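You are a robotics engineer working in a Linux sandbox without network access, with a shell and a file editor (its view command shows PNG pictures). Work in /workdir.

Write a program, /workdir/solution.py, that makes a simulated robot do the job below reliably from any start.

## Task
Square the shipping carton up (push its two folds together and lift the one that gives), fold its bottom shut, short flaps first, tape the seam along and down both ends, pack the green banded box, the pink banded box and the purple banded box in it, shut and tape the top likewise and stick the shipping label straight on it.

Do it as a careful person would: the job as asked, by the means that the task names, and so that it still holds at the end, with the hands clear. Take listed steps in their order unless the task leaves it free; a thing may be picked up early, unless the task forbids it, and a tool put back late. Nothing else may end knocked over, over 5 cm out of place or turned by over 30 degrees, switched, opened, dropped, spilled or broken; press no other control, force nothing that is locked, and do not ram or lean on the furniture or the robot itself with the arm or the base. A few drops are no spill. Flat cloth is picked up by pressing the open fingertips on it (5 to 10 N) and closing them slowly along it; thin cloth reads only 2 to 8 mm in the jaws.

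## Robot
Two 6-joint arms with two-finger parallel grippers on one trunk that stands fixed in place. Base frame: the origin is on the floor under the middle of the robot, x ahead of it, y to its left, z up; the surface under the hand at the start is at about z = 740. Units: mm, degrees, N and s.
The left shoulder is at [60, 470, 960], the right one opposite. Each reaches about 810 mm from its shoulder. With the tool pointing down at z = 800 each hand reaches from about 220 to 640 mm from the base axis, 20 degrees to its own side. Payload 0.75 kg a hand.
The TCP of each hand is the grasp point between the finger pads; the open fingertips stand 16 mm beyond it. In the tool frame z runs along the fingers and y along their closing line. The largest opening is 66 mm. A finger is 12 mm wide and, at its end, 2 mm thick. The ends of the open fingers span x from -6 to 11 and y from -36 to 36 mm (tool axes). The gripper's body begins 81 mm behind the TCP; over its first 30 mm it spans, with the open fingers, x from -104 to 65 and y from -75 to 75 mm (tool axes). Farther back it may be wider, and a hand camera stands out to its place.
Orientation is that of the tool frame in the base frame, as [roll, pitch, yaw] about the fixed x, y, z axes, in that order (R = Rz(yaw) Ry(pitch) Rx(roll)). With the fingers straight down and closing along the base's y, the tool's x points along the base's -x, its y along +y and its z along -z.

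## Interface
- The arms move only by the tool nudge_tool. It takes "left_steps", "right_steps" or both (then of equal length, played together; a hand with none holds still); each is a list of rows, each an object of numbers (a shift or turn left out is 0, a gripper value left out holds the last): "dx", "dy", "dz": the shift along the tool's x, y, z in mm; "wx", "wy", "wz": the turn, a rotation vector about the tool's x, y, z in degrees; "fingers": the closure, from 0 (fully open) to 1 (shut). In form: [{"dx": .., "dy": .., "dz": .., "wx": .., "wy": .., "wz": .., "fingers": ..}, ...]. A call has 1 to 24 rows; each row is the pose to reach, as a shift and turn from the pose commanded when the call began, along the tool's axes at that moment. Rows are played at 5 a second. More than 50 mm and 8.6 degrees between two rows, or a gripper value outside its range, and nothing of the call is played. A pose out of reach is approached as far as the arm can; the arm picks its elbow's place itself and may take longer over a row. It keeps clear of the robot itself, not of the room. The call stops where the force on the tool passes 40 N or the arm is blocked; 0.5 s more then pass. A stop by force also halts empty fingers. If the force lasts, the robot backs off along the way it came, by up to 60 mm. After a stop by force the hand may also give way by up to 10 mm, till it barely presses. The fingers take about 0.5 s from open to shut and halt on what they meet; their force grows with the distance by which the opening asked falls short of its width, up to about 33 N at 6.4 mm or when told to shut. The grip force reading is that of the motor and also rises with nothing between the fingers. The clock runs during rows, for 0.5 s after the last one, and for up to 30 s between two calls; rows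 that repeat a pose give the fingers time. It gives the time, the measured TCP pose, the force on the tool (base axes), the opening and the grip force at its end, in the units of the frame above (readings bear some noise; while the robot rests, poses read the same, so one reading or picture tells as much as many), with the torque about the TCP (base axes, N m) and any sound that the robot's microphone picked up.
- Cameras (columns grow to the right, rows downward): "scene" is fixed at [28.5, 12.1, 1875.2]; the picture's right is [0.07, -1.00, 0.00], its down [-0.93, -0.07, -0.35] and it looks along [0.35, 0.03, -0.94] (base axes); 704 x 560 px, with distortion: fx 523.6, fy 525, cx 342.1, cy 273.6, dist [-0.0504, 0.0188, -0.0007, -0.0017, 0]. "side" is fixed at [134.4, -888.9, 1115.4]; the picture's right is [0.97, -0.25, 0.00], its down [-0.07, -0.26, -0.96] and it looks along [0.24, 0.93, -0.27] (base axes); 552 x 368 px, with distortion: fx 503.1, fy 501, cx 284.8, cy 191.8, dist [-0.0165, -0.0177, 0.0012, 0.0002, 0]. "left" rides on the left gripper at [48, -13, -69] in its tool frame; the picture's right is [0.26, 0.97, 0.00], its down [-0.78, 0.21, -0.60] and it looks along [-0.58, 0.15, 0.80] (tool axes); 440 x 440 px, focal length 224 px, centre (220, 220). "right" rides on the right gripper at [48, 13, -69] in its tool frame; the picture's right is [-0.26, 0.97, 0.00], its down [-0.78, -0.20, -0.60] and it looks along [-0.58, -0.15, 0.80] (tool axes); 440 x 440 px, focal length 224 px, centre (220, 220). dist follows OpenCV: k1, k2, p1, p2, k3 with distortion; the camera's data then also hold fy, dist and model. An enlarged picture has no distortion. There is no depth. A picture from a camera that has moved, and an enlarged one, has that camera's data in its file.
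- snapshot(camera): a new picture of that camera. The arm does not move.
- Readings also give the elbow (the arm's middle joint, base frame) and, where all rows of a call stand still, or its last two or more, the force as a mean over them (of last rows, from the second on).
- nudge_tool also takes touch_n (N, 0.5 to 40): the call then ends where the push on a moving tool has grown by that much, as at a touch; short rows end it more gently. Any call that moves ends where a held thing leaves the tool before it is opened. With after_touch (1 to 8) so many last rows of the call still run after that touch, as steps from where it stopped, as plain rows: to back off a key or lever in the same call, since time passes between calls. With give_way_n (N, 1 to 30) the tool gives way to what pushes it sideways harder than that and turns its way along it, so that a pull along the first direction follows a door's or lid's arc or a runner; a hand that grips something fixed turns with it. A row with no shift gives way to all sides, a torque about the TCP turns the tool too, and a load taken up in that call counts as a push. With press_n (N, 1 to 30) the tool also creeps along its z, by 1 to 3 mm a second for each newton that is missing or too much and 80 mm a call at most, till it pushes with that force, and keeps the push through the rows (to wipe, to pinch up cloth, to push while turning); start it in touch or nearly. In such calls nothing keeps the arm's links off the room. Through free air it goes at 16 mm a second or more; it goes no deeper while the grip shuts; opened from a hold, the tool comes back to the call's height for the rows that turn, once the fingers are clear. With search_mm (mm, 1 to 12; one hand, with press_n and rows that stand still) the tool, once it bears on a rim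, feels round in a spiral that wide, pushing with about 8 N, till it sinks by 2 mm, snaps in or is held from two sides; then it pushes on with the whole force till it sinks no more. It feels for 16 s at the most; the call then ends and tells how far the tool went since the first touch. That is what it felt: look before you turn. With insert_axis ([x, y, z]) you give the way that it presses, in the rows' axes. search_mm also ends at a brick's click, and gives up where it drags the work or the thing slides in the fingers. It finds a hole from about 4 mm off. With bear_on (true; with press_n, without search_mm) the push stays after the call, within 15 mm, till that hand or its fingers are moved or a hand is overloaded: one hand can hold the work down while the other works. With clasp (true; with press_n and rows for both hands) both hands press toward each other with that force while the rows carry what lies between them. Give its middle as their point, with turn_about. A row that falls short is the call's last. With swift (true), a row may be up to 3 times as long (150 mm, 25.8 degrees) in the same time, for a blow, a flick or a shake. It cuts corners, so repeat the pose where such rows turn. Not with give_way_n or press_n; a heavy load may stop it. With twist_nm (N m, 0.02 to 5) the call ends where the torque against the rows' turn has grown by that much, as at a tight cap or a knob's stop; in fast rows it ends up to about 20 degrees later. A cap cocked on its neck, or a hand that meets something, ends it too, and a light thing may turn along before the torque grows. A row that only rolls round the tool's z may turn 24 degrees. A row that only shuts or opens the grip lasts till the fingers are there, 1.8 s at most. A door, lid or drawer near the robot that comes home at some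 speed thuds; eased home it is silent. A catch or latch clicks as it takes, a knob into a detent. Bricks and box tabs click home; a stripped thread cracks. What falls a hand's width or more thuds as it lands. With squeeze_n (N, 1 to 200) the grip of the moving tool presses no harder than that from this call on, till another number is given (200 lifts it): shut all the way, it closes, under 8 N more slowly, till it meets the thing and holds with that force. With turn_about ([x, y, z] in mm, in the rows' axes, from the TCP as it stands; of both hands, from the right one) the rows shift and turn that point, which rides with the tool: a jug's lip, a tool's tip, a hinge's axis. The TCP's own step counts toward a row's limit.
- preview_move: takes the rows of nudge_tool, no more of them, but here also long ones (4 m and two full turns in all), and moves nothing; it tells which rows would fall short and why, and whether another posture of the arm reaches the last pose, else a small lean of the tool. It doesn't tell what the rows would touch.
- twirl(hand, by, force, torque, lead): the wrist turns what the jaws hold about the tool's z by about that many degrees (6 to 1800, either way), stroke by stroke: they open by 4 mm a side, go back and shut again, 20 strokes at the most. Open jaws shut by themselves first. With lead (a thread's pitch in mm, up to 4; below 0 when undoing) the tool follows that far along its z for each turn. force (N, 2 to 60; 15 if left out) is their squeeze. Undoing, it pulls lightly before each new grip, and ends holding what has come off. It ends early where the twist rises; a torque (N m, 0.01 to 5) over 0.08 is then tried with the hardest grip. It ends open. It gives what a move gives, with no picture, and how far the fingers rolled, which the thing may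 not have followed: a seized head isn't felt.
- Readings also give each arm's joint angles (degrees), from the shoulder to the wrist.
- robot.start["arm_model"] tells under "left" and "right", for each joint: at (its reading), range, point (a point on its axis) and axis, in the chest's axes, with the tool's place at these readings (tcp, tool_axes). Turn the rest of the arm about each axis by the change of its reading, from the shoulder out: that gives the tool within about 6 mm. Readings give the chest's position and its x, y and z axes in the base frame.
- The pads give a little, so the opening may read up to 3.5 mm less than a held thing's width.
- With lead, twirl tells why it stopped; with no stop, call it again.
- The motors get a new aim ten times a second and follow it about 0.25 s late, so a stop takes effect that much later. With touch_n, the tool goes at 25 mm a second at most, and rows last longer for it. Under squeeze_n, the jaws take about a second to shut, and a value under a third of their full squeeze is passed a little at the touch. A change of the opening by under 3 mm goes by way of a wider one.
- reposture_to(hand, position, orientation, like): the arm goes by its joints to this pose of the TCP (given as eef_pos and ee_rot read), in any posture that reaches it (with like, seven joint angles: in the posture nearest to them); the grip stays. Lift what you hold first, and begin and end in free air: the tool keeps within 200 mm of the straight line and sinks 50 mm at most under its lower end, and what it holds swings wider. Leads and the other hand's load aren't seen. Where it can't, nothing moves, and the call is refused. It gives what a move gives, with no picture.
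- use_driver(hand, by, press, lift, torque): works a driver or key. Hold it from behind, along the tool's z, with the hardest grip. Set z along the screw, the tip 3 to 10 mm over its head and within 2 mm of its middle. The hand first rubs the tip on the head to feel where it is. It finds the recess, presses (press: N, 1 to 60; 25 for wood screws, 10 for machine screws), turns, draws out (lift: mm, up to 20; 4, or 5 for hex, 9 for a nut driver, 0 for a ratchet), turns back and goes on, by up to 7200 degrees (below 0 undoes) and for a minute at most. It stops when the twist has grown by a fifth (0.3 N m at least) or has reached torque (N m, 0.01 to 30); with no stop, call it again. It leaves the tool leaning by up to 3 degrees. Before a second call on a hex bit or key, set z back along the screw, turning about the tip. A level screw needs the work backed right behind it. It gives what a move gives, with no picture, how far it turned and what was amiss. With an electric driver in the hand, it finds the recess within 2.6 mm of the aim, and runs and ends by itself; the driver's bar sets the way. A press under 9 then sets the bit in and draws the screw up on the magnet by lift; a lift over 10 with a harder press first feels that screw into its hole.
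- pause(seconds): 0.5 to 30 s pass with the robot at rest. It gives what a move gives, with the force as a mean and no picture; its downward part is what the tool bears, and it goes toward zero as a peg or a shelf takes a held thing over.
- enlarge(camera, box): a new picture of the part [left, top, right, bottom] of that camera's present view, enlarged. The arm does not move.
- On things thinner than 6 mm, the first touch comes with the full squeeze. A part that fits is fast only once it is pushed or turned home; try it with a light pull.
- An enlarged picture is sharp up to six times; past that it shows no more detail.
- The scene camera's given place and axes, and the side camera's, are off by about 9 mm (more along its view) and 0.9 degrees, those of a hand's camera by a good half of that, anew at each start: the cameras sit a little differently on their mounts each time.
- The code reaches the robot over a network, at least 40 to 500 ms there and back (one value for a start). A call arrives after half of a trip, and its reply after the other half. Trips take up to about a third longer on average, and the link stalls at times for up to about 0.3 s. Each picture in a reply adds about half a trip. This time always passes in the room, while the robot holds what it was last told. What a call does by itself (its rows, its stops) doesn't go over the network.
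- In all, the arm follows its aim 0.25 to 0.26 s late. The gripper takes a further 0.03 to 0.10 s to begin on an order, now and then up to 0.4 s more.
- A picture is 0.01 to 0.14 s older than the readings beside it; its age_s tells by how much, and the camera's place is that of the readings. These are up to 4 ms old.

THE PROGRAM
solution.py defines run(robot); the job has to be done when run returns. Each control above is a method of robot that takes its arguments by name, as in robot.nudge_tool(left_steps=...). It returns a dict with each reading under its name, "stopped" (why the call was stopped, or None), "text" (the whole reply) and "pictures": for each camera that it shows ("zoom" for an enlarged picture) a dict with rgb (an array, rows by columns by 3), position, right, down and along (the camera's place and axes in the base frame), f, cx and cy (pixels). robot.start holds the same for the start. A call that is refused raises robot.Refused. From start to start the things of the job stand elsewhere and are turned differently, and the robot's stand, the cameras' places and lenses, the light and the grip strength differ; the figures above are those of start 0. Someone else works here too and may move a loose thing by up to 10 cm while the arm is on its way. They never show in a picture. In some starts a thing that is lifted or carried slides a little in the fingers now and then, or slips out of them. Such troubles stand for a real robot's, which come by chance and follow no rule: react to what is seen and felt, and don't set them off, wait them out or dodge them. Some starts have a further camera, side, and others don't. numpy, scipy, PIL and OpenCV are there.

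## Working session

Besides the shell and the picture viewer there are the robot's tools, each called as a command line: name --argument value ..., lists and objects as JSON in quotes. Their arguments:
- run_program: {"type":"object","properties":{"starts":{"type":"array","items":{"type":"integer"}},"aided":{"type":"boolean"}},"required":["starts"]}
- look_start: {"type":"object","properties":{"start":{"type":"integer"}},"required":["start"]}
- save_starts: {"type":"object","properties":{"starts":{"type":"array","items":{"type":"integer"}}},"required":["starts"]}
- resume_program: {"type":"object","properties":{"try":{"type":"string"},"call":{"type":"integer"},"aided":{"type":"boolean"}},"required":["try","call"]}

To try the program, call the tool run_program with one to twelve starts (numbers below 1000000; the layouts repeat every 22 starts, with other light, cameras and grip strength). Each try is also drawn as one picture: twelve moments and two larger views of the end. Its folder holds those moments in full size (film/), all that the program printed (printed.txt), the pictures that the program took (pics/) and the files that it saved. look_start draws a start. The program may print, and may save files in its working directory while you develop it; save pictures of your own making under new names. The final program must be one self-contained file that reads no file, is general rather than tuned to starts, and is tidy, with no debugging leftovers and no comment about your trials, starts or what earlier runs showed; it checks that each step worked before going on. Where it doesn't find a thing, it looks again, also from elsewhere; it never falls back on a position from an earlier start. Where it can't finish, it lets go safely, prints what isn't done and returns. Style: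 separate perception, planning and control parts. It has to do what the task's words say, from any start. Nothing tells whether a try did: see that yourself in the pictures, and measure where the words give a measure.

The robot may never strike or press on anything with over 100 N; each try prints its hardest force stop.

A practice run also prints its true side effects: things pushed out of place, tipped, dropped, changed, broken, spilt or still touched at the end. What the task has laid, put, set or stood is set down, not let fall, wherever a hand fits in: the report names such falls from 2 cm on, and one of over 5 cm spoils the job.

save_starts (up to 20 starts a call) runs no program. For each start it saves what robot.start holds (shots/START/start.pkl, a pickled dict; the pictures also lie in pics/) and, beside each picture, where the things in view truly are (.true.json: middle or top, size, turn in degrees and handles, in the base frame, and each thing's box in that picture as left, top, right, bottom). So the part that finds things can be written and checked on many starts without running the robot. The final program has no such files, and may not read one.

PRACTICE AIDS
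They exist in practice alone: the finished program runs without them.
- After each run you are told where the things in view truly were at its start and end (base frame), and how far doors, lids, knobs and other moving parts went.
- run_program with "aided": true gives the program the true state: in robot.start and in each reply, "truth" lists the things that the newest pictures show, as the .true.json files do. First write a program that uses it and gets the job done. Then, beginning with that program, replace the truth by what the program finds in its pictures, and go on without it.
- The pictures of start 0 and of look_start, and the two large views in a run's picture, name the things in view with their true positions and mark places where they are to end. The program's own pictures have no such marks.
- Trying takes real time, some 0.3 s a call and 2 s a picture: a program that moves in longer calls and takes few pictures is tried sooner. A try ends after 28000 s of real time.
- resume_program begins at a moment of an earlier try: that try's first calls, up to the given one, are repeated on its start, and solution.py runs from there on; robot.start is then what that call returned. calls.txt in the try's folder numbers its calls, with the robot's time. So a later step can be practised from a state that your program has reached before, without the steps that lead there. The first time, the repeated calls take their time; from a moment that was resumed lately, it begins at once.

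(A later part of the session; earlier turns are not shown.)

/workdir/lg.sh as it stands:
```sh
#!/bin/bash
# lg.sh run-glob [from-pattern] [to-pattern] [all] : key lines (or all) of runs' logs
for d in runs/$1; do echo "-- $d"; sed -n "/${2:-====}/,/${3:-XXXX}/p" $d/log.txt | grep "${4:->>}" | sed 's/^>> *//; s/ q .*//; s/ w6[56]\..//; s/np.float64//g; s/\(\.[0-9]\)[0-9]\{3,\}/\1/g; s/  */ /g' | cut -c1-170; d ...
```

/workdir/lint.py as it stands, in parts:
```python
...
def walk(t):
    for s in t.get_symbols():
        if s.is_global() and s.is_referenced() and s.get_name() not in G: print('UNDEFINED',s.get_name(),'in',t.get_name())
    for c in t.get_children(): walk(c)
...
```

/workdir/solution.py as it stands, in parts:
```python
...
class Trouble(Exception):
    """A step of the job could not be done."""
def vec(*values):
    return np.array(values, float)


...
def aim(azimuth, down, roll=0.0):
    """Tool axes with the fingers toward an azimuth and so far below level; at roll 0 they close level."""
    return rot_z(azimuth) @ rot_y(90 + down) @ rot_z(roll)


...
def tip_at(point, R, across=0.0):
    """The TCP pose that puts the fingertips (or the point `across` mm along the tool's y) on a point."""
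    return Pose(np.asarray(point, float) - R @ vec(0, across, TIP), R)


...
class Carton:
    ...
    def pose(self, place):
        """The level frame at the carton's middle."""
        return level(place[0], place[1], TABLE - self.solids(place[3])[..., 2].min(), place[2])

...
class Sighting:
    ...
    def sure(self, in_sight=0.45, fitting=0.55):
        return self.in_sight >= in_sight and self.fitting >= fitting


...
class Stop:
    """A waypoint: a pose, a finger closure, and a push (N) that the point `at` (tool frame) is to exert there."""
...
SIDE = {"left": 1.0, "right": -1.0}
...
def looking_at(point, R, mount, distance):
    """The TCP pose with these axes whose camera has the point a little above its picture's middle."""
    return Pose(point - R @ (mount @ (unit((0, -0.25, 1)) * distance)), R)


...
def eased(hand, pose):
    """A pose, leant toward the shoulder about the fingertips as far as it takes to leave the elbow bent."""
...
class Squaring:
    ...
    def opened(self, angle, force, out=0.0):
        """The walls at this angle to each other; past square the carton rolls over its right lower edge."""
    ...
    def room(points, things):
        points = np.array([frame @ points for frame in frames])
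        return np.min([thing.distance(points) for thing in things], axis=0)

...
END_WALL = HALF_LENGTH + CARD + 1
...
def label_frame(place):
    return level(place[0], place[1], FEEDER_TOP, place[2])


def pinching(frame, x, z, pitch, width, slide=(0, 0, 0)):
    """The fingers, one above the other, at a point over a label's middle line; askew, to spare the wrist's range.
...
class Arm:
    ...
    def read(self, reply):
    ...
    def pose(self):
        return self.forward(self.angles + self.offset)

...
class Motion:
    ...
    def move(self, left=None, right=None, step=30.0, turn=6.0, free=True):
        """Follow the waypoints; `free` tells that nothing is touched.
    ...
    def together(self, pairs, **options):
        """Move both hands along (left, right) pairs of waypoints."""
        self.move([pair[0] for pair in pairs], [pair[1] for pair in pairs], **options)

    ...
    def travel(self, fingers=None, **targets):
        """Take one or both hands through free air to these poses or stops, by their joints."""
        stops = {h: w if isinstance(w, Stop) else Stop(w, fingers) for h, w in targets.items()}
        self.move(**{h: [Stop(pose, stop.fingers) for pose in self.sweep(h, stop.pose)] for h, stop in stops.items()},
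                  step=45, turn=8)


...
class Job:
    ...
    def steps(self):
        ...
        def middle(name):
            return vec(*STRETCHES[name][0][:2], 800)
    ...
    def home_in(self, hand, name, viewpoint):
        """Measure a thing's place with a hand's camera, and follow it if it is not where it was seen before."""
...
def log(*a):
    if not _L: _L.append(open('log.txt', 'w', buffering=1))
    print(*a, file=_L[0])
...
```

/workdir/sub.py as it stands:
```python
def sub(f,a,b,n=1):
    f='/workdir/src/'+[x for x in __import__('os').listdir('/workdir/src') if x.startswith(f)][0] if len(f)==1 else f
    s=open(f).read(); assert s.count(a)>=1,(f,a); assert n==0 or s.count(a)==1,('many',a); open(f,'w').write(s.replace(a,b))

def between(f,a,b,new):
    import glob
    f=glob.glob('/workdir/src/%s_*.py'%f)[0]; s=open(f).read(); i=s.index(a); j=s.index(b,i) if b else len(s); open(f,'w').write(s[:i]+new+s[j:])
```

```bash
cd /workdir && grep -H ">> tape 1 " runs/07[234]*/log.txt | sed 's/runs.//; s/.log.txt:>> tape 1//; s/start//; s/  */ /g' | awk 'NR>0' | grep -v XXX | awk '{z=$(NF-2); gsub(/\]/,"",z); print z, $NF, $1}' | sort -n | awk '{printf "%s:%s ", $1,$2}'; echo; grep -H ">> tape -1 " runs/07[234]*/log.txt | awk '{z=$(NF-2); gsub(/\]/,"",z); print z, $NF}' | sort -n | awk '{printf "%s:%s ", $1,$2}'; echo; ./lg.sh '074_start84' '==== seal2' '==== label' '.' | grep -A14 "GUN air1" | cut -c1-100 | tail -9; grep -n "LIMITS\|RANGE" src/a_geometry.py
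```

```text
-9.9:rsr rrsr:074_80 1.5:rr 1.6:rr 1.9:rr 3.7:rr 3.8:rr 4.1:rr 4.2:rr 4.5:rr 4.5:rrsr 4.7:rr 4.7:rrr 4.8:rrr 5.1:rrr 5.4:rr 5.4:rrr 5.7:rr 5.8:rr 5.9:rr 5.9:rr 5.9:rr 6.1:rr 6.3:rr 6.3:rr 6.4:rrr 6.6:rr 6.6:rr 6.6:rr 6.9:rr 7.1:rrr 7.2:rr 7.2:rr 7.7:rr 7.7:rr 7.7:rr 8.1:rrr 8.2:rr 8.3:rr 8.4:rrsr 8.9:rr 9.1:rrr 9.2:rr 9.6:rr 10.3:r 10.3:rr 11.2:rr 13.5:rr 
-22.3:rsrr -16.1:rr -12.7:rr -12.3:rr -11.6:rr -11.1:rr -10.7:rr -10.5:rr -10.3:rr -10.2:rr -9.8:rr -9.6:rr -9.5:r -9.5:rrr -9.1:rr -8.8:rr -8.4:rr -8.3:rr -8.1:rr -7.8:rr -7.6:rr -7.5:rrrr -7.2:rr -7.1:rr -6.8:rr -6.7:rr -6.4:rrr -6.3:rr -6.2:rrr -6.1:rrr -5.5:rr -5.3:rrr -5.2:rr -5.2:rrr -4.4:rr -4.1:rr -4.1:rrr -3.9:rrr -3.9:rrr -3.8:rr -3.7:rrr -3.5:rr -2.4:rsrsrrr -2.3:rr -1.4:rrr rr: rr: rr: rrr: rrr: rrr: 
 !! ['heard: rip']
 #497 t978 r tip 108 139 922 err 1.6 -1.5 3.2 r1.0 F 0 -12 -1 w22.2
 #498 t980 r tip 116 135 915 err 1.7 -0.8 -3.2 r1.0 F -10 21 -12 w22.5
 !! ['heard: rip']
 #499 t981 r tip 123 132 909 err 0.7 -1.1 0.1 r1.8 F -10 18 -8 w22.6
 !! ['heard: snap, rip']
tape 1 8 out 1 [-3.9 1.5 4.5] 22.6 rrsr
#500 true [353.8 -28.1 806.2] az 149.7 up [ 0 0 100] th 92 baB=90 frB=90 leB=90 baT=90 frT=90 leT=90
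GUN on1_8 c -3.2 h -6.2 roller 1.1 est -2.2 -2.4 0.2 yaw -182 tilt 90
```

```bash
cd /workdir && cp -r src old/src_074 && cat src/a_geometry.py src/b_things.py; cat lint.py
```

```text
import re
from functools import lru_cache, partial

import cv2
import numpy as np
from scipy.optimize import least_squares
from scipy.spatial.transform import Rotation

# ---------------------------------------------------------------------------
# Geometry and kinematics (mm, degrees, base frame)
# ---------------------------------------------------------------------------
HANDS = ("left", "right")
X, Y, Z = np.eye(3)
TABLE = 740.0
TIP = 16.0                      # the fingertips beyond the TCP
UPPER_ARM = np.array([60.0, 0.0, 300.0])
FOREARM, WRIST = 300.0, 200.0
SHOULDER = {"left": np.array([60.0, 470.0, 960.0]), "right": np.array([60.0, -470.0, 960.0])}
MIRROR = {"left": -1.0, "right": 1.0}
JOINT_LOW = np.array([-175.0, -104.0, 2.0, -175.0, -105.0, -175.0])
JOINT_HIGH = np.array([175.0, 70.0, 178.0, 175.0, 126.0, 175.0])
FLANGE = np.array([[0.0, 0.0, 1.0], [0.0, 1.0, 0.0], [-1.0, 0.0, 0.0]])


class Trouble(Exception):
    """A step of the job could not be done."""


def vec(*values):
    return np.array(values, float)


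def unit(v):
    return np.asarray(v, float) / np.linalg.norm(v)


def sin(deg):
    return np.sin(np.radians(deg))


def cos(deg):
    return np.cos(np.radians(deg))


def heading(v):
    return np.degrees(np.arctan2(v[1], v[0]))


def wrap(deg, period=360.0):
    return (deg + period / 2) % period - period / 2


def apart(a, b):
    """How far two places (x, y, azimuth) differ, as the shift of a point 150 mm from their middle."""
    return np.linalg.norm(a[:2] - b[:2]) + 150 * abs(np.radians(wrap(a[2] - b[2], 180)))


def rot_x(deg):
    c, s = cos(deg), sin(deg)
    return np.array([[1, 0, 0], [0, c, -s], [0, s, c]])


def rot_y(deg):
    c, s = cos(deg), sin(deg)
    return np.array([[c, 0, s], [0, 1, 0], [-s, 0, c]])


def rot_z(deg):
    c, s = cos(deg), sin(deg)
    return np.array([[c, -s, 0], [s, c, 0], [0, 0, 1]])


def from_rotvec(deg):
    return cv2.Rodrigues(np.radians(np.asarray(deg, float)))[0]


def to_rotvec(R):
    return Rotation.from_matrix(R).as_rotvec(degrees=True)


def aim(azimuth, down, roll=0.0):
    """Tool axes with the fingers toward an azimuth and so far below level; at roll 0 they close level."""
    return rot_z(azimuth) @ rot_y(90 + down) @ rot_z(roll)


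class Pose:
    """A place and three axes."""

    def __init__(self, p=(0, 0, 0), R=None):
        self.p = np.array(p, float)
        self.R = np.eye(3) if R is None else np.array(R, float)

    def __matmul__(self, other):
        if isinstance(other, Pose):
            return Pose(self.p + self.R @ other.p, self.R @ other.R)
        return self.p + np.asarray(other, float) @ self.R.T

    def inverse(self):
        return Pose(-self.R.T @ self.p, self.R.T)

    def shifted(self, d):
        return Pose(self.p + np.asarray(d, float), self.R)

    def turned(self, R, about):
        return Pose(np.asarray(about) + R @ (self.p - about), R @ self.R)

    def toward(self, other, t):
        return Pose(self.p + (other.p - self.p) * t, self.R @ from_rotvec(to_rotvec(self.R.T @ other.R) * t))

    def gap(self, other):
        return np.linalg.norm(other.p - self.p), np.linalg.norm(to_rotvec(self.R.T @ other.R))


def tip_at(point, R, across=0.0):
    """The TCP pose that puts the fingertips (or the point `across` mm along the tool's y) on a point."""
    return Pose(np.asarray(point, float) - R @ vec(0, across, TIP), R)


def arm_points(hand, q):
    """The elbow, the wrist's centre and the tool's axes."""
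    s = MIRROR[hand]
    upper = rot_z(s * q[0]) @ rot_y(q[1])
    fore = upper @ rot_y(q[2] - 90)
    elbow = SHOULDER[hand] + upper @ UPPER_ARM
    return elbow, elbow + fore[:, 0] * FOREARM, fore @ rot_x(s * q[3]) @ rot_y(q[4]) @ rot_x(s * q[5]) @ FLANGE


def forward(hand, q):
    _, wrist, R = arm_points(hand, q)
    return Pose(wrist + WRIST * R[:, 2], R)


def flip_wrist(q):
    return q * vec(1, 1, 1, 1, -1, 1) + vec(0, 0, 0, 180, 0, 180)


def inverse(hand, pose, near=None):
    """The joint angles for a TCP pose, in the posture nearest to `near`; None beyond the arm's length."""
    w = pose.p - WRIST * pose.R[:, 2] - SHOULDER[hand]
    flat, reach, upper = np.hypot(w[0], w[1]), np.linalg.norm(w), np.linalg.norm(UPPER_ARM)
    c = (reach ** 2 + upper ** 2 - FOREARM ** 2) / (2 * reach * upper)
    if abs(c) > 1:
        return None
    rise = np.degrees(np.arctan2(w[2], flat) + np.arccos(c))
    slope = heading((flat - upper * cos(rise), w[2] - upper * sin(rise)))
    lean = 90 - rise - heading((UPPER_ARM[2], UPPER_ARM[0]))
    M = (rot_z(heading(w)) @ rot_y(-slope)).T @ pose.R @ FLANGE.T
    s = MIRROR[hand]
    q = vec(s * heading(w), lean, 90 - slope - lean, s * heading((-M[2, 0], M[1, 0])),
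            np.degrees(np.arccos(np.clip(M[0, 0], -1, 1))), s * heading((M[0, 2], M[0, 1])))
    if near is None:
        return q
    options = [near + wrap(c - near) for c in (q, flip_wrist(q))]
    return min(options, key=lambda c: np.abs(c - near).sum())


def jacobian(hand, q, point):
    """How a point that rides with the tool moves (mm) for one radian at each joint."""
    s = MIRROR[hand]
    elbow, wrist, R = arm_points(hand, q)
    level, along = rot_z(s * q[0]) @ Y, (wrist - elbow) / FOREARM
    bend = from_rotvec(along * s * q[3]) @ level
    joints = ((s * Z, SHOULDER[hand]), (level, SHOULDER[hand]), (level, elbow),
              (s * along, wrist), (bend, wrist), (s * R[:, 2], wrist))
    return np.array([np.cross(axis, point - origin) for axis, origin in joints]).T


def joint_margin(q):
    return -180.0 if q is None else min((q - JOINT_LOW).min(), (JOINT_HIGH - q).min())



# ---------------------------------------------------------------------------
# The things of the job, each as a list of convex solids (arrays of corners)
# ---------------------------------------------------------------------------
CARD = 3.5                      # thickness of the carton's board
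HALF_LENGTH, HALF_WIDTH = 120.0, 82.5       # inside the walls
SHORT_HINGE, LONG_HINGE, FLAP = 60.7, 64.5, 84.0
LID = LONG_HINGE + CARD / 2     # from the carton's middle to a shut end's outer face
FLAT_SHEAR = 2.0
OPEN, SHORTS_IN, SPRUNG, SHUT = (0, 0), (90, 0), (90, 53), (90, 90)     # folds of an end's short and long flaps
BOARDS = TABLE + 6.0            # the boards on which goods and tools stand
BOX = vec(146.0, 56.0, 108.0)
BAND = 29.0                     # half the width of a box's band
LABEL = vec(114.0, 76.0)
PINCH = 20 - LABEL[0] / 2       # where along the label, from its middle, the fingertips hold it
FEEDER_TOP = 821.0
ROLLER, NOSE = vec(137, -54, 30.5), vec(147, -54, 0)      # of the tape gun, as it lies on its board
ROLLER_RADIUS = 13.0
TITLES = {"green": "green banded box", "pink": "pink banded box", "purple": "purple banded box",
          "gun": "tape gun", "label": "label"}


def block(xs, ys, zs):
    return np.array([(x, y, z) for x in xs for y in ys for z in zs], float)


def drum(centre, radius, zs):
    return np.array([(centre[0] + radius * cos(a), centre[1] + radius * sin(a), z)
                     for a in range(0, 360, 12) for z in zs])


def level(x, y, z, azimuth):
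    return Pose((x, y, z), rot_z(azimuth))


@lru_cache(maxsize=64)
def carton_solids(shear=90.0, upper=(0, 0), lower=(0, 0)):
    """Walls and flaps about the carton's middle, x along the long walls and z through the open ends.

    `shear` is the angle between the walls; `upper` and `lower` tell how far the (short, long) flaps are folded in.
    """
    side = vec(-cos(shear), sin(shear), 0) * HALF_WIDTH
    corners = [X * HALF_LENGTH - side, X * HALF_LENGTH + side, side - X * HALF_LENGTH, -side - X * HALF_LENGTH]
    solids = []
    for k in range(4):
        a, b = corners[k], corners[(k + 1) % 4]
        half, hinge = np.linalg.norm(b - a) / 2, (SHORT_HINGE, LONG_HINGE)[k % 2]
        wall = level(*(a + b) / 2, heading(b - a) - 90)
        solids.append(wall @ block((0, CARD), (-half - CARD / 2, half + CARD / 2), (-hinge, hinge)))
        for end, folds in ((1, upper), (-1, lower)):
            flap = wall @ Pose((CARD / 2, 0, end * hinge), rot_y(-end * folds[k % 2]))
            solids.append(flap @ block((-CARD / 2, CARD / 2), (1.5 - half, half - 1.5), (0, end * FLAP)))
    return solids


def placed(pose, solids):
    return [pose @ solid for solid in solids]


class Carton:
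    """A state of the carton: the folds of its upper and lower flaps, and how far its top is rolled from the robot.

    Its place on the table is given by four numbers: x, y, azimuth and shear.
    """

    def __init__(self, upper, lower, roll=0.0):
        self.upper, self.lower, self.roll = upper, lower, roll

    def solids(self, shear):
        return np.array(carton_solids(shear, self.upper, self.lower)) @ rot_x(self.roll).T

    def pose(self, place):
        """The level frame at the carton's middle."""
        return level(place[0], place[1], TABLE - self.solids(place[3])[..., 2].min(), place[2])

    def model(self, place):
        return self.pose(place) @ self.solids(place[3])


SLEEVE = Carton(OPEN, OPEN, 90)         # as it is delivered


GUN_SOLIDS = [np.vstack([block((-152, -30), (-30.5, -10.5), (16, 42)), block((-156, -27), (-26.5, -14.5), (12, 46))]),
              drum((33, 6.5), 54, (6, 54))]
BOX_TOP = [block((-half, half), (-BOX[1] / 2, BOX[1] / 2), (BOX[2],)) for half in (BOX[0] / 2, BAND)]
LABEL_FACE = [block((-LABEL[0] / 2, LABEL[0] / 2), (-LABEL[1] / 2, LABEL[1] / 2), (0,))]


def hand_solids(width):
    """The fingers, the gripper's body and its cameras in the tool frame."""
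    fingers = [np.vstack([block((-3, 12), (s * (width / 2 - 1), s * (width / 2 + 4)), (TIP + 1,)),
                          block((-30, 30), (s * (width / 2 - 1), s * (width / 2 + 42)), (-59, -70))]) for s in (1, -1)]
    return fingers + [block((-35, 35), (-76, 76), (-81, -125)), block((35, 65), (-26, 26), (-60, -100)),
                      block((-104, -35), (-22, 22), (-96, -140))]


class Obstacle:
    """A level block, for keeping clear of it."""

    def __init__(self, pose, xs, ys, top):
        self.pose, self.low, self.high = pose, vec(xs[0], ys[0], -np.inf), vec(xs[1], ys[1], top - pose.p[2])

    def distance(self, points):
        local = (points - self.pose.p) @ self.pose.R
        beyond = np.maximum(self.low - local, local - self.high)
        return (np.linalg.norm(np.maximum(beyond, 0), axis=-1) + np.minimum(beyond.max(axis=-1), 0)).min(axis=-1)


ROBOT_PLATE = Obstacle(Pose(), (-500, 190), (-700, 700), 833)


def obstacles(things):
    """What stands round the carton's working space, from the (x, y, azimuth) of the boxes, the gun and the label."""
    frames = {name: level(x, y, 0, azimuth) for name, (x, y, azimuth) in things.items()}
    gun, label, boxes = frames.pop("gun"), frames.pop("label"), frames.values()
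    return ([Obstacle(box, (-73, 73), (-28, 28), BOARDS + BOX[2]) for box in boxes]
            + [Obstacle(box, (-95, 95), (-50, 50), BOARDS) for box in boxes]
            + [Obstacle(gun @ level(33, 6.5, 0, turn), (-54, 54), (-22, 22), 804) for turn in (0, 45, 90, 135)]
            + [Obstacle(gun, (-156, -27), (-32, -9), 792), Obstacle(label, (-160, 190), (-75, 209), BOARDS),
               ROBOT_PLATE])
import sys,symtable,builtins
src=open(sys.argv[1]).read(); t=symtable.symtable(src,'s','exec')
G={s.get_name() for s in t.get_symbols() if s.is_assigned() or s.is_imported() or s.is_namespace()}|set(dir(builtins))
def walk(t):
    for s in t.get_symbols():
        if s.is_global() and s.is_referenced() and s.get_name() not in G: print('UNDEFINED',s.get_name(),'in',t.get_name())
    for c in t.get_children(): walk(c)
walk(t)
```

```bash
cd /workdir && sed -n '1,257p;352,402p' src/d_planning.py
```

```text
# ---------------------------------------------------------------------------
# Planning: where the hands go
# ---------------------------------------------------------------------------
class Stop:
    """A waypoint: a pose, a finger closure, and a push (N) that the point `at` (tool frame) is to exert there."""

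    def __init__(self, pose, fingers=None, push=(0, 0, 0), at=(0, 0, TIP)):
        self.pose, self.fingers, self.push, self.at = pose, fingers, np.array(push, float), np.array(at, float)

    def toward(self, other, t):
        return Stop(self.pose.toward(other.pose, t), other.fingers, self.push + (other.push - self.push) * t, other.at)

    def shifted(self, d):
        return Stop(self.pose.shifted(d), self.fingers, self.push, self.at)


SIDE = {"left": 1.0, "right": -1.0}
REST = {h: tip_at((320, s * 320, 1080), aim(-s * 50, 70)) for h, s in SIDE.items()}       # beside the carton
TUCKED = {h: tip_at((150, s * 190, 1010), aim(-s * 72, 85)) for h, s in SIDE.items()}     # out of the scene camera's way
# Where each thing is looked for first: the middle of a stretch of table, and how far the stretch reaches
STRETCHES = {"green": (vec(490, 440, 0), 220), "pink": (vec(490, 440, 0), 220), "purple": (vec(490, 440, 0), 220),
             "gun": (vec(440, -270, 8), 175), "label": (vec(440, -410, 0), 175)}
# The tool's azimuth, pitch and roll, and the camera's distance, for the views that calibrate each arm
CALIBRATION_VIEWS = {
    "left": ((-100, 30, -150, 340), (-80, 30, 180, 340), (-160, 105, -150, 270), (0, 60, -60, 340),
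             (20, 30, 180, 340), (-20, 30, 180, 340), (100, 105, -90, 270), (-120, 75, -30, 270)),
    "right": ((120, 60, 60, 340), (80, 60, -90, 340), (0, 45, 150, 270), (20, 30, 180, 340),
              (0, 30, 180, 340), (-160, 105, 180, 270), (100, 45, 180, 270), (80, 30, 180, 340))}


def looking_at(point, R, mount, distance):
    """The TCP pose with these axes whose camera has the point a little above its picture's middle."""
    return Pose(point - R @ (mount @ (unit((0, -0.25, 1)) * distance)), R)


def closure(width):
    return 1 - width / 66.0


def eased(hand, pose):
    """A pose, leant toward the shoulder about the fingertips as far as it takes to leave the elbow bent."""
    axis = unit(np.cross(pose.p - SHOULDER[hand], Z))
    for lean in range(0, 40, 2):
        leant = pose.turned(from_rotvec(axis * lean), pose @ (Z * TIP))
        if np.linalg.norm(leant @ (Z * -WRIST) - SHOULDER[hand]) < 575:
            break
    return leant


def touch(frame, point, normal, R, force=0.0, width=0.0):
    """The shut fingertips, or one of the open ones, pressing on a point of a face (all given in a frame)."""
    contact = vec(4.5, width / 2 + 1 if width else 0, TIP)
    clear = np.abs(R.T @ normal) @ vec(6.5, 1 if width else 2, 0)
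    return Stop(frame @ Pose(point + normal * clear - R @ contact, R), closure(width), -frame.R @ normal * force, contact)


def flap_spot(out, angle, reach, side, gap=0.0):
    """A point of an upper flap's outer face and its normal; `out` points from the carton's middle to the flap's wall."""
    half, hinge = (HALF_LENGTH, SHORT_HINGE) if out[0] else (HALF_WIDTH, LONG_HINGE)
    normal = out * cos(angle) + Z * sin(angle)
    along = Z * cos(angle) - out * sin(angle)
    return out * (half + CARD / 2) + Z * hinge + along * reach + normal * (CARD / 2 + gap) + np.cross(Z, out) * side, normal


# -- Squaring
FLAT_HEIGHTS = {"left": 10.4, "right": 13.4}            # of the flat carton's upper face, above the table
TABLE_FRICTION = 0.4


def on_flat(place, force=0.0, lift=0.0):
    """Both fingertips on the flat carton at an (x, y, azimuth)."""
    frame = level(place[0], place[1], TABLE, place[2])
    return tuple(touch(frame, vec(s * 125, 0, FLAT_HEIGHTS[h] + lift), Z, rot_z(-place[2]) @ aim(-s * 90, 75), force)
                 for h, s in SIDE.items())


FLAT_RIM = np.vstack([block(np.linspace(-204, 204, 25), (-149, 149), (TABLE,)),
                      block((-204, 204), np.linspace(-149, 149, 19), (TABLE,))])


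def flat_room(places, round_it):
    """How far the flat carton stays from the things round it, at each of these (x, y, azimuth)."""
    rims = np.array([level(x, y, 0, azimuth) @ FLAT_RIM for x, y, azimuth in places])
    return np.min([thing.distance(rims) for thing in round_it], axis=0)


def dragging(start, end, round_it, force):
    """Pairs of waypoints that slide the flat carton past the things round it, against the table's friction."""
    def route(via):
        return np.vstack([np.linspace(start[:3], via, 5), np.linspace(via, end, 5)[1:]])

    def merit(places):
        length = np.linalg.norm(np.diff(places, axis=0) * (1, 1, 2.5), axis=1).sum()
        return np.minimum(flat_room(places, round_it), 8).sum() - 0.05 * length
    vias = (start[:3] + end) / 2 + block(range(-40, 41, 20), range(-40, 41, 20), (-12, -6, 0, 6, 12))
    pairs = [on_flat(place, force) for place in max(map(route, vias), key=merit)]
    for before, after in zip(pairs, pairs[1:]):
        for a, b in zip(before, after):
            way = b.pose.p - a.pose.p
            b.push += TABLE_FRICTION * force * way / (np.linalg.norm(way) + 1)
    return pairs[1:]


class Squaring:
    """The fingertips at the two folds of a flat carton, `aside` toward the robot from their middles.

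    Lengths run from the middle of the wall that stays down.
    """

    LEFT_FOLD, RIGHT_FOLD = 126.0, -287.0
    END = vec(378, -10, 90)             # where the carton is slid to while it opens
    PARTED, SQUARE = 25.0, 80.0         # shears from which the carton counts as open, and as square
    HEIGHTS = {"left": TABLE + 3.5, "right": TABLE + 8.3}

    def __init__(self, place, aside):
        self.frame = level(place[0], place[1], 0, place[2]) @ Pose(X * HALF_WIDTH * cos(place[3]))
        self.end = level(*self.END[:2], 0, self.END[2]) if place[3] < self.PARTED else self.frame
        self.aside = aside

    def finger(self, hand, along, height, pitch, push=(0, 0), slid=0.0):
        frame = self.frame.toward(self.end, slid)
        pose = frame @ tip_at((along, self.aside, height), aim(90 + 90 * SIDE[hand], pitch))
        return Stop(pose, 1, frame.R @ vec(push[0], 0, push[1]))

    def at_folds(self, heights, out=0.0, force=0.0, rise=0.0):
        """Pushing the folds together, the right one raised by `rise`."""
        span = np.sqrt((self.LEFT_FOLD - self.RIGHT_FOLD) ** 2 - (rise + 7 * (rise > 0)) ** 2)
        pitch = np.interp(rise, (0, 20, 45, 70), (75, 72, 66, 64))
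        return (self.finger("left", self.LEFT_FOLD + out, heights["left"], 90, (-force, 0)),
                self.finger("right", self.LEFT_FOLD - span - out, heights["right"] + rise, pitch, (force, 0)))

    def beside_folds(self, force):
        """Pressing on the table just outside the folds."""
        return (self.finger("left", self.LEFT_FOLD + 8, TABLE + 1.2, 90, (0, -force)),
                self.finger("right", self.RIGHT_FOLD - 8, TABLE + 3.3, 75, (0, -force)))

    def opened(self, angle, force, out=0.0):
        """The walls at this angle to each other; past square the carton rolls over its right lower edge."""
        slid = np.interp(angle, (35, 62), (0, 1))
        reach = np.interp(angle, (60, 85), (165, 153))
        left_pitch, right_pitch = np.interp(angle, (40, 75), (88, 46)), np.interp(angle, (30, 88), (64, 60))
        roll = max(0, angle - 92)
        wall = angle - roll
        edge = vec(-HALF_LENGTH, TABLE + 4)
        above = 11 * cos(left_pitch) + np.interp(angle, (40, 62), (-2, 1.5))
        left = edge + 2 * HALF_LENGTH * vec(cos(roll), sin(roll)) + (4 + out, above + out)
        off = 4 * vec(sin(wall), cos(wall)) if reach < 160 else vec(3, 0)
        right = edge + reach * vec(-cos(wall), sin(wall)) - off - (out, 0)
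        push = unit(right - left) * force
        return self.finger("left", *left, left_pitch, push, slid), self.finger("right", *right, right_pitch, -push, slid)


def skin(solids):
    """Corners of the solids and points between them."""
    return np.vstack([(solid[:, None] + solid[None]).reshape(-1, 3) / 2 for solid in solids])


def squaring_place(round_it):
    """The flat carton's place and the hands' `aside` that leave most room, near the middle between the arms."""
    hand = np.unique(skin(hand_solids(0)).round(), axis=0)
    tall = [thing for thing in round_it if thing.high[2] > BOARDS]
    places = block(range(358, 419, 10), range(0, 71, 5), range(78, 103, 3))
    frames = [level(x, y, 0, azimuth) for x, y, azimuth in places]
    offside = 0.03 * np.hypot(places[:, 0] - 378, places[:, 1] - 30) + 0.1 * abs(places[:, 2] - 90)
    levers = np.array([max((frame.inverse() @ shoulder)[1] for shoulder in SHOULDER.values()) for frame in frames])
    beside_carton = flat_room(places, round_it) + 2

    def room(points, things):
        points = np.array([frame @ points for frame in frames])
        return np.min([thing.distance(points) for thing in things], axis=0)

    def merit(aside):
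        plan = Squaring((0, 0, 0, FLAT_SHEAR), aside)
        left, right = (stop.pose @ hand for stop in plan.at_folds(plan.HEIGHTS, out=9))
        fingertip = right[right[:, 2] < BOARDS + 6] - Z * 50
        tightest = np.min([room(left, tall) + 6, room(right, tall) + 4, room(fingertip, round_it) + 8, beside_carton], axis=0)
        # The waists are the softest joints, so the line of the push has to pass near both shoulders
        return np.minimum(tightest, 16) - offside - 0.2 * np.maximum(levers - aside - 345, 0) - 0.02 * abs(aside - 20)
    asides = (0, 20, 40)
    merits = np.array([merit(aside) for aside in asides])
    which, where = np.unravel_index(merits.argmax(), merits.shape)
    return places[where], asides[which]


# -- Moving the carton between the hands
FOLDING_PLACE, PACKING_PLACE, TAPING_PLACE = vec(368, 20, 90), vec(360, 95, 90), vec(355, -28, 147)
TURNING_PLACE, TURNED_PLACE = vec(375, 25, 90), vec(365, 10, 90)
END_WALL = HALF_LENGTH + CARD + 1


def carrying(pose, force=0.0, out=0.0, lift=0.0):
    """The shut fingertips on the short walls of the standing carton, so high that the hands pass over open flaps."""
    turn = (heading(pose.R[:, 0]), (90, 148))
    axes = {"left": aim(np.interp(*turn, (-90, -52)), 58), "right": aim(np.interp(*turn, (90, 113)), 53)}
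    return tuple(Stop(eased(h, tip_at(pose @ vec(s * (END_WALL + out), 0, 42 + lift), axes[h])), 1, -s * force * pose.R[:, 0])
                 for h, s in SIDE.items())


def round_flaps(carton, place, width, lift=0.0):
    """Each hand round the top of a short flap of the standing sleeve, which shears at a touch if it is not held so."""
    pose, R, stops = carton.pose(place), aim(-90, np.interp(place[0], (420, 470), (72, 62))), []
    for hand, s in SIDE.items():
        wall = pose @ level(s * HALF_LENGTH, 0, SHORT_HINGE + FLAP + lift, 90 - place[3])
        grip = wall @ Pose((s * CARD / 2, 15, -12), R)
        stops.append(Stop(eased(hand, grip) if lift > 40 else grip, closure(width)))
    return tuple(stops)


class Turn:
    """A way to turn the carton about its length, with spread fingers on a spot of each short wall.

    The stages tell the angle turned, the height of the carton's middle and the hands' pitch about their fingertips.
    """

    def __init__(self, roll, spot, fingers, stages):
        self.roll, self.spot, self.fingers, self.stages = roll, spot, fingers, stages

    def hands(self, pose, stage, force=0.0, out=0.0, lift=0.0):
        """`pose` is the level frame at the carton's middle."""
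        angle, _, pitch = self.stages[stage]
        frame = pose.shifted(Z * lift) @ Pose(R=rot_x(angle))
        return tuple(Stop(frame @ tip_at((s * (END_WALL + out), *self.spot), rot_x(self.roll) @ aim(90 + 90 * s, pitch)),
                          self.fingers, -s * force * pose.R[:, 0]) for s in SIDE.values())

    def path(self, start, end, force):
        poses = [start.toward(end, (angle / self.stages[-1][0]) ** 2) for angle, _, _ in self.stages]
        return [self.hands(pose, k, force, lift=self.stages[k][1] - pose.p[2]) for k, pose in enumerate(poses)]


# The open sleeve shears at a touch, so the fingers that stand it up are spread across it as well as along it
STAND_UP = Turn(45, (20, 25), 0.1, ((0, 840, 45), (15, 876, 40), (30, 904, 25), (60, 928, -8), (90, 903, -30)))
TURN_OVER = Turn(180, (0, -12), 0.45, ((0, 914, -43), (-10, 935, -40), (-45, 935, -25), (-90, 935, 0), (-135, 935, 25),
                                       (-150, 935, 31), (-170, 870, 38), (-180, 826, 43)))


# -- Folding
def on_short_flaps(pose, angle, force=0.0, gap=0.0, reach=None):
    """Both hands from the robot's side on the short flaps; they follow them well into the empty carton."""
    reach = reach or np.interp(angle, (30, 60, 135), (60, 50, 32))
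    R, spread = aim(-90, np.interp(angle, (30, 100), (65, 80))), np.interp(angle, (95, 135), (8, 0))
    return tuple(touch(pose, *flap_spot(s * X, angle, reach, -s * 8, gap), rot_y(s * spread) @ R, force)
                 for s in SIDE.values())


def on_far_flap(pose, angle, force=0.0, gap=0.0):
    return touch(pose, *flap_spot(-Y, angle, 64, 42, gap), aim(165, 35), force)


def on_near_flap(pose, angle, force=0.0, gap=0.0):
    """On the empty carton it is right opposite the other hand, as the carton would spin between them otherwise."""
    side, R = (35, aim(-50, 62)) if pose.p[2] < TABLE + FLAP else (-42, aim(-35, 45))
    return touch(pose, *flap_spot(Y, angle, 64, side, gap), R, force)


def on_long_flaps(pose, angle, force=0.0, gap=0.0):
def box_frame(place):
    """A box's frame, with x the way along it that points away from the left shoulder."""
    outward = heading(place[:2] - SHOULDER["left"][:2])
    return level(place[0], place[1], BOARDS, outward + wrap(place[2] - outward, 180))


def box_grasp(box):
    """The TCP on a standing box; the hand leans a little where the arm would be stretched or near the wall."""
    def strain(pose):
        reach = np.linalg.norm(pose @ (Z * -WRIST) - SHOULDER["left"])
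        return max(reach - 585, 0) + max((pose @ np.vstack(hand_solids(66)))[:, 1].max() - 618, 0)
    poses = [box @ Pose(BOX_GRIP.p, rot_x(lean) @ BOX_GRIP.R) for lean in sorted(range(-8, 9), key=abs)]
    return min(poses, key=strain)


def over_box(place, height):
    return eased("left", box_grasp(box_frame(place)).shifted(Z * height))


def slot_frame(slot, tilt=0.0):
    return level((84 if tilt else 70) * slot, 0, 2 * CARD - LID, -90)


def in_slot(pose, grip, slot, height, dip=0.0, back=0.0, tilt=15.0):
    """A box above its slot. It dips its far corner to pass the flaps, and tilts its foot toward the carton's end."""
    box = Pose((back, 0, height)).turned(rot_y(-dip), vec(back - BOX[0] / 2, 0, height))
    box = box.turned(rot_x(slot * tilt), vec(0, -BOX[1] / 2 * slot, height))
    return pose @ slot_frame(slot, tilt) @ box @ grip


# -- Labelling
LABEL_PLACE = Pose((0, 42, LID))                # on the near long flap, its long side along the seam


def label_frame(place):
    return level(place[0], place[1], FEEDER_TOP, place[2])


def pinching(frame, x, z, pitch, width, slide=(0, 0, 0)):
    """The fingers, one above the other, at a point over a label's middle line; askew, to spare the wrist's range.

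    `slide` tells how far the label is off along and across in them, and how far it is turned.
    """
    R = aim(0, 0, 90) @ rot_y(-20)
    pinch = Pose((x, 0, z), rot_y(pitch)) @ level(*slide[:2], 0, slide[2]).inverse()
    return Stop(frame @ pinch @ Pose(-R @ vec(4.5, 0, TIP), R), closure(width))


def dabbing(frame, x, height, force=0.0):
    """The half-open left hand on the label."""
    return Stop(touch(frame, vec(x, 0, height), Z, aim(165, 60)).pose, 0.45, -Z * force)
```

```bash
cd /workdir && cat > tmp/ed76.py <<'E'
from sub import sub, between
sub('f','''                log('>> SETBACK', setback)
''','''                print("Setback:", setback)
                log('>> SETBACK', setback)
''')
sub('f','''        if not seen.sure():
            raise Trouble("the label is not on the carton")''','''        if not seen.sure(fitting=0.45):                     # glare on the tape hides part of its edge
            raise Trouble("the label is not on the carton")''')
sub('a','import re\n','''"""Squares a shipping carton up, shuts and tapes its bottom, packs three boxes, shuts and tapes the top and labels it.

The parts, in order: geometry, the shapes of the things, perception, planning, control of the arms, and the job's steps.
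"""
import re
''')
sub('b','''as it is delivered


GUN''','''as it is delivered
GUN''')
E
PYTHONPATH=. python3 tmp/ed76.py; cat > final.sh <<'E'
#!/bin/bash
cd /workdir; cat src/[a-y]_*.py | grep -v "^ *log(" > solution.py; python3 lint.py solution.py
python3 - <<'P'
import ast,re,collections
src=open('solution.py').read(); T=ast.parse(src)
words=collections.Counter(re.findall(r'\w+',src))
for n in ast.walk(T):
    if isinstance(n,(ast.FunctionDef,ast.ClassDef)) and words[n.name]<2 and not n.name.startswith('__'): print('unused def',n.name)
    if isinstance(n,ast.FunctionDef):
        st={x.id for x in ast.walk(n) if isinstance(x,ast.Name) and isinstance(x.ctx,ast.Store)}|{a.arg for a in n.args.args}
        ld={x.id for x in ast.walk(n) if isinstance(x,ast.Name) and isinstance(x.ctx,ast.Load)}
        for v in st-ld-{'_','self'}: print('unused',v,'in',n.name)
    if isinstance(n,ast.Attribute) and isinstance(n.ctx,ast.Store) and words[n.attr]<2: print('unused attr',n.attr)
for n in T.body:
    if isinstance(n,ast.Assign):
        for x in ast.walk(n.targets[0]):
            if isinstance(x,ast.Name) and words[x.id]<2: print('unused const',x.id)
print(len(src.split('\n')),'lines; longest',max(map(len,src.split('\n'))), 'over 125:',sum(len(l)>125 for l in src.split('\n')))
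print(re.findall(r'.*(?:truth|open\(|pickle|log\(\'|debug).*',src))
P
E
chmod +x final.sh; ./final.sh; awk 'length>125{print FILENAME":"FNR": "length}' solution.py
```

```text
2109 lines; longest 141 over 125: 11
[]
solution.py:501: 126
solution.py:840: 126
solution.py:859: 126
solution.py:1481: 130
solution.py:1579: 131
solution.py:1581: 141
solution.py:1684: 131
solution.py:1766: 133
solution.py:2040: 126
solution.py:2081: 131
solution.py:2088: 126
```

```bash
cd /workdir && awk 'length>125{print}' solution.py
```

```text
    """The model of a rigid thing that stands level; its numbers are x, y, azimuth and, if given, how much higher it seems."""
        tightest = np.min([room(left, tall) + 6, room(right, tall) + 4, room(fingertip, round_it) + 8, beside_carton], axis=0)
    return tuple(Stop(eased(h, tip_at(pose @ vec(s * (END_WALL + out), 0, 42 + lift), axes[h])), 1, -s * force * pose.R[:, 0])
                self.motion.travel(**{hand: looking_at(middle(name), aim(SIDE[hand] * azimuth, 50), self.eyes.mounts[hand], 330)})
        motion.together([round_flaps(carton, place, 0, 5) for place in np.linspace(start, beyond, 6)], step=10, turn=3, free=False)
        motion.together([round_flaps(carton, self.place, 0, -1)] * 3 + [round_flaps(carton, self.place, 46)] * 4, step=5, turn=3, free=False)
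        motion.together([plan.opened(*step) for step in ((35, 7), (44, 6), (53, 5), (62, 4), (75, 3), (90, 3)) if step[0] > start],
        motion.move(left=[on_left_flap(pose, 96, 0, 0, 70, 34), Stop(on_left_flap(pose, 96, 0, 0, 70, 46).pose)], step=8, free=False)
                                         lambda place: Stop(label_frame(place) @ tip_at((-20, 0, 90), aim(0, 70, 90)), 0.45)))
        motion.move(right=[pinching(spot, *stop, 0, slide) for stop in ((-8, 58, 32), (-19, 42, 30), (-31, 22, 27), (-36, 8, 25))],
        motion.move(right=[pinching(spot, -36, 12, 25, 8, slide), pinching(spot, -36, 16, 25, 16, slide)], step=3, free=False)
```

```bash
cd /workdir && cat > tmp/ed77.py <<'E'
from sub import sub, between
sub('c','"""The model of a rigid thing that stands level; its numbers are x, y, azimuth and, if given, how much higher it seems."""','"""The model of a thing that stands level; its numbers are x, y, azimuth and, if given, how much higher it seems."""')
sub('d','''        tightest = np.min([room(left, tall) + 6, room(right, tall) + 4, room(fingertip, round_it) + 8, beside_carton], axis=0)
''','''        rooms = [room(left, tall) + 6, room(right, tall) + 4, room(fingertip, round_it) + 8, beside_carton]
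        tightest = np.min(rooms, axis=0)
''')
sub('d','''    return tuple(Stop(eased(h, tip_at(pose @ vec(s * (END_WALL + out), 0, 42 + lift), axes[h])), 1, -s * force * pose.R[:, 0])
                 for h, s in SIDE.items())''','''    return tuple(Stop(eased(h, tip_at(pose @ vec(s * (END_WALL + out), 0, 42 + lift), axes[h])),
                      1, -s * force * pose.R[:, 0]) for h, s in SIDE.items())''')
sub('f','''                self.motion.travel(**{hand: looking_at(middle(name), aim(SIDE[hand] * azimuth, 50), self.eyes.mounts[hand], 330)})
''','''                viewpoint = looking_at(middle(name), aim(SIDE[hand] * azimuth, 50), self.eyes.mounts[hand], 330)
                self.motion.travel(**{hand: viewpoint})
''')
sub('f','''np.linspace(start, beyond, 6)], step=10''','''np.linspace(start, beyond, 6)],
                        step=10''')
sub('f','''self.place, 46)] * 4, step=5''','''self.place, 46)] * 4,
                        step=5''')
sub('f','''        motion.together([plan.opened(*step) for step in ((35, 7), (44, 6), (53, 5), (62, 4), (75, 3), (90, 3)) if step[0] > start],
                        step=10, turn=4, free=False)''','''        opening = ((35, 7), (44, 6), (53, 5), (62, 4), (75, 3), (90, 3))
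        motion.together([plan.opened(angle, force) for angle, force in opening if angle > start], step=10, turn=4, free=False)'''.replace(', step=10',',\n                        step=10'))
sub('f','''70, 46).pose)], step=8''','''70, 46).pose)],
                    step=8''')
sub('f','''        motion = self.motion
        label = label_frame(self.home_in("right", "label",
                                         lambda place: Stop(label_frame(place) @ tip_at((-20, 0, 90), aim(0, 70, 90)), 0.45)))
''','''        motion, above = self.motion, tip_at((-20, 0, 90), aim(0, 70, 90))
        label = label_frame(self.home_in("right", "label", lambda place: Stop(label_frame(place) @ above, 0.45)))
''')
sub('f','''        motion.move(right=[pinching(spot, *stop, 0, slide) for stop in ((-8, 58, 32), (-19, 42, 30), (-31, 22, 27), (-36, 8, 25))],
                    step=5, free=False)''','''        laying = ((-8, 58, 32), (-19, 42, 30), (-31, 22, 27), (-36, 8, 25))
        motion.move(right=[pinching(spot, *stop, 0, slide) for stop in laying], step=5, free=False)''')
sub('f','''25, 16, slide)], step=3''','''25, 16, slide)],
                    step=3''')
E
PYTHONPATH=. python3 tmp/ed77.py; ./final.sh; cp solution.py old/final_075.py
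```

```text
2115 lines; longest 125 over 125: 0
[]
```

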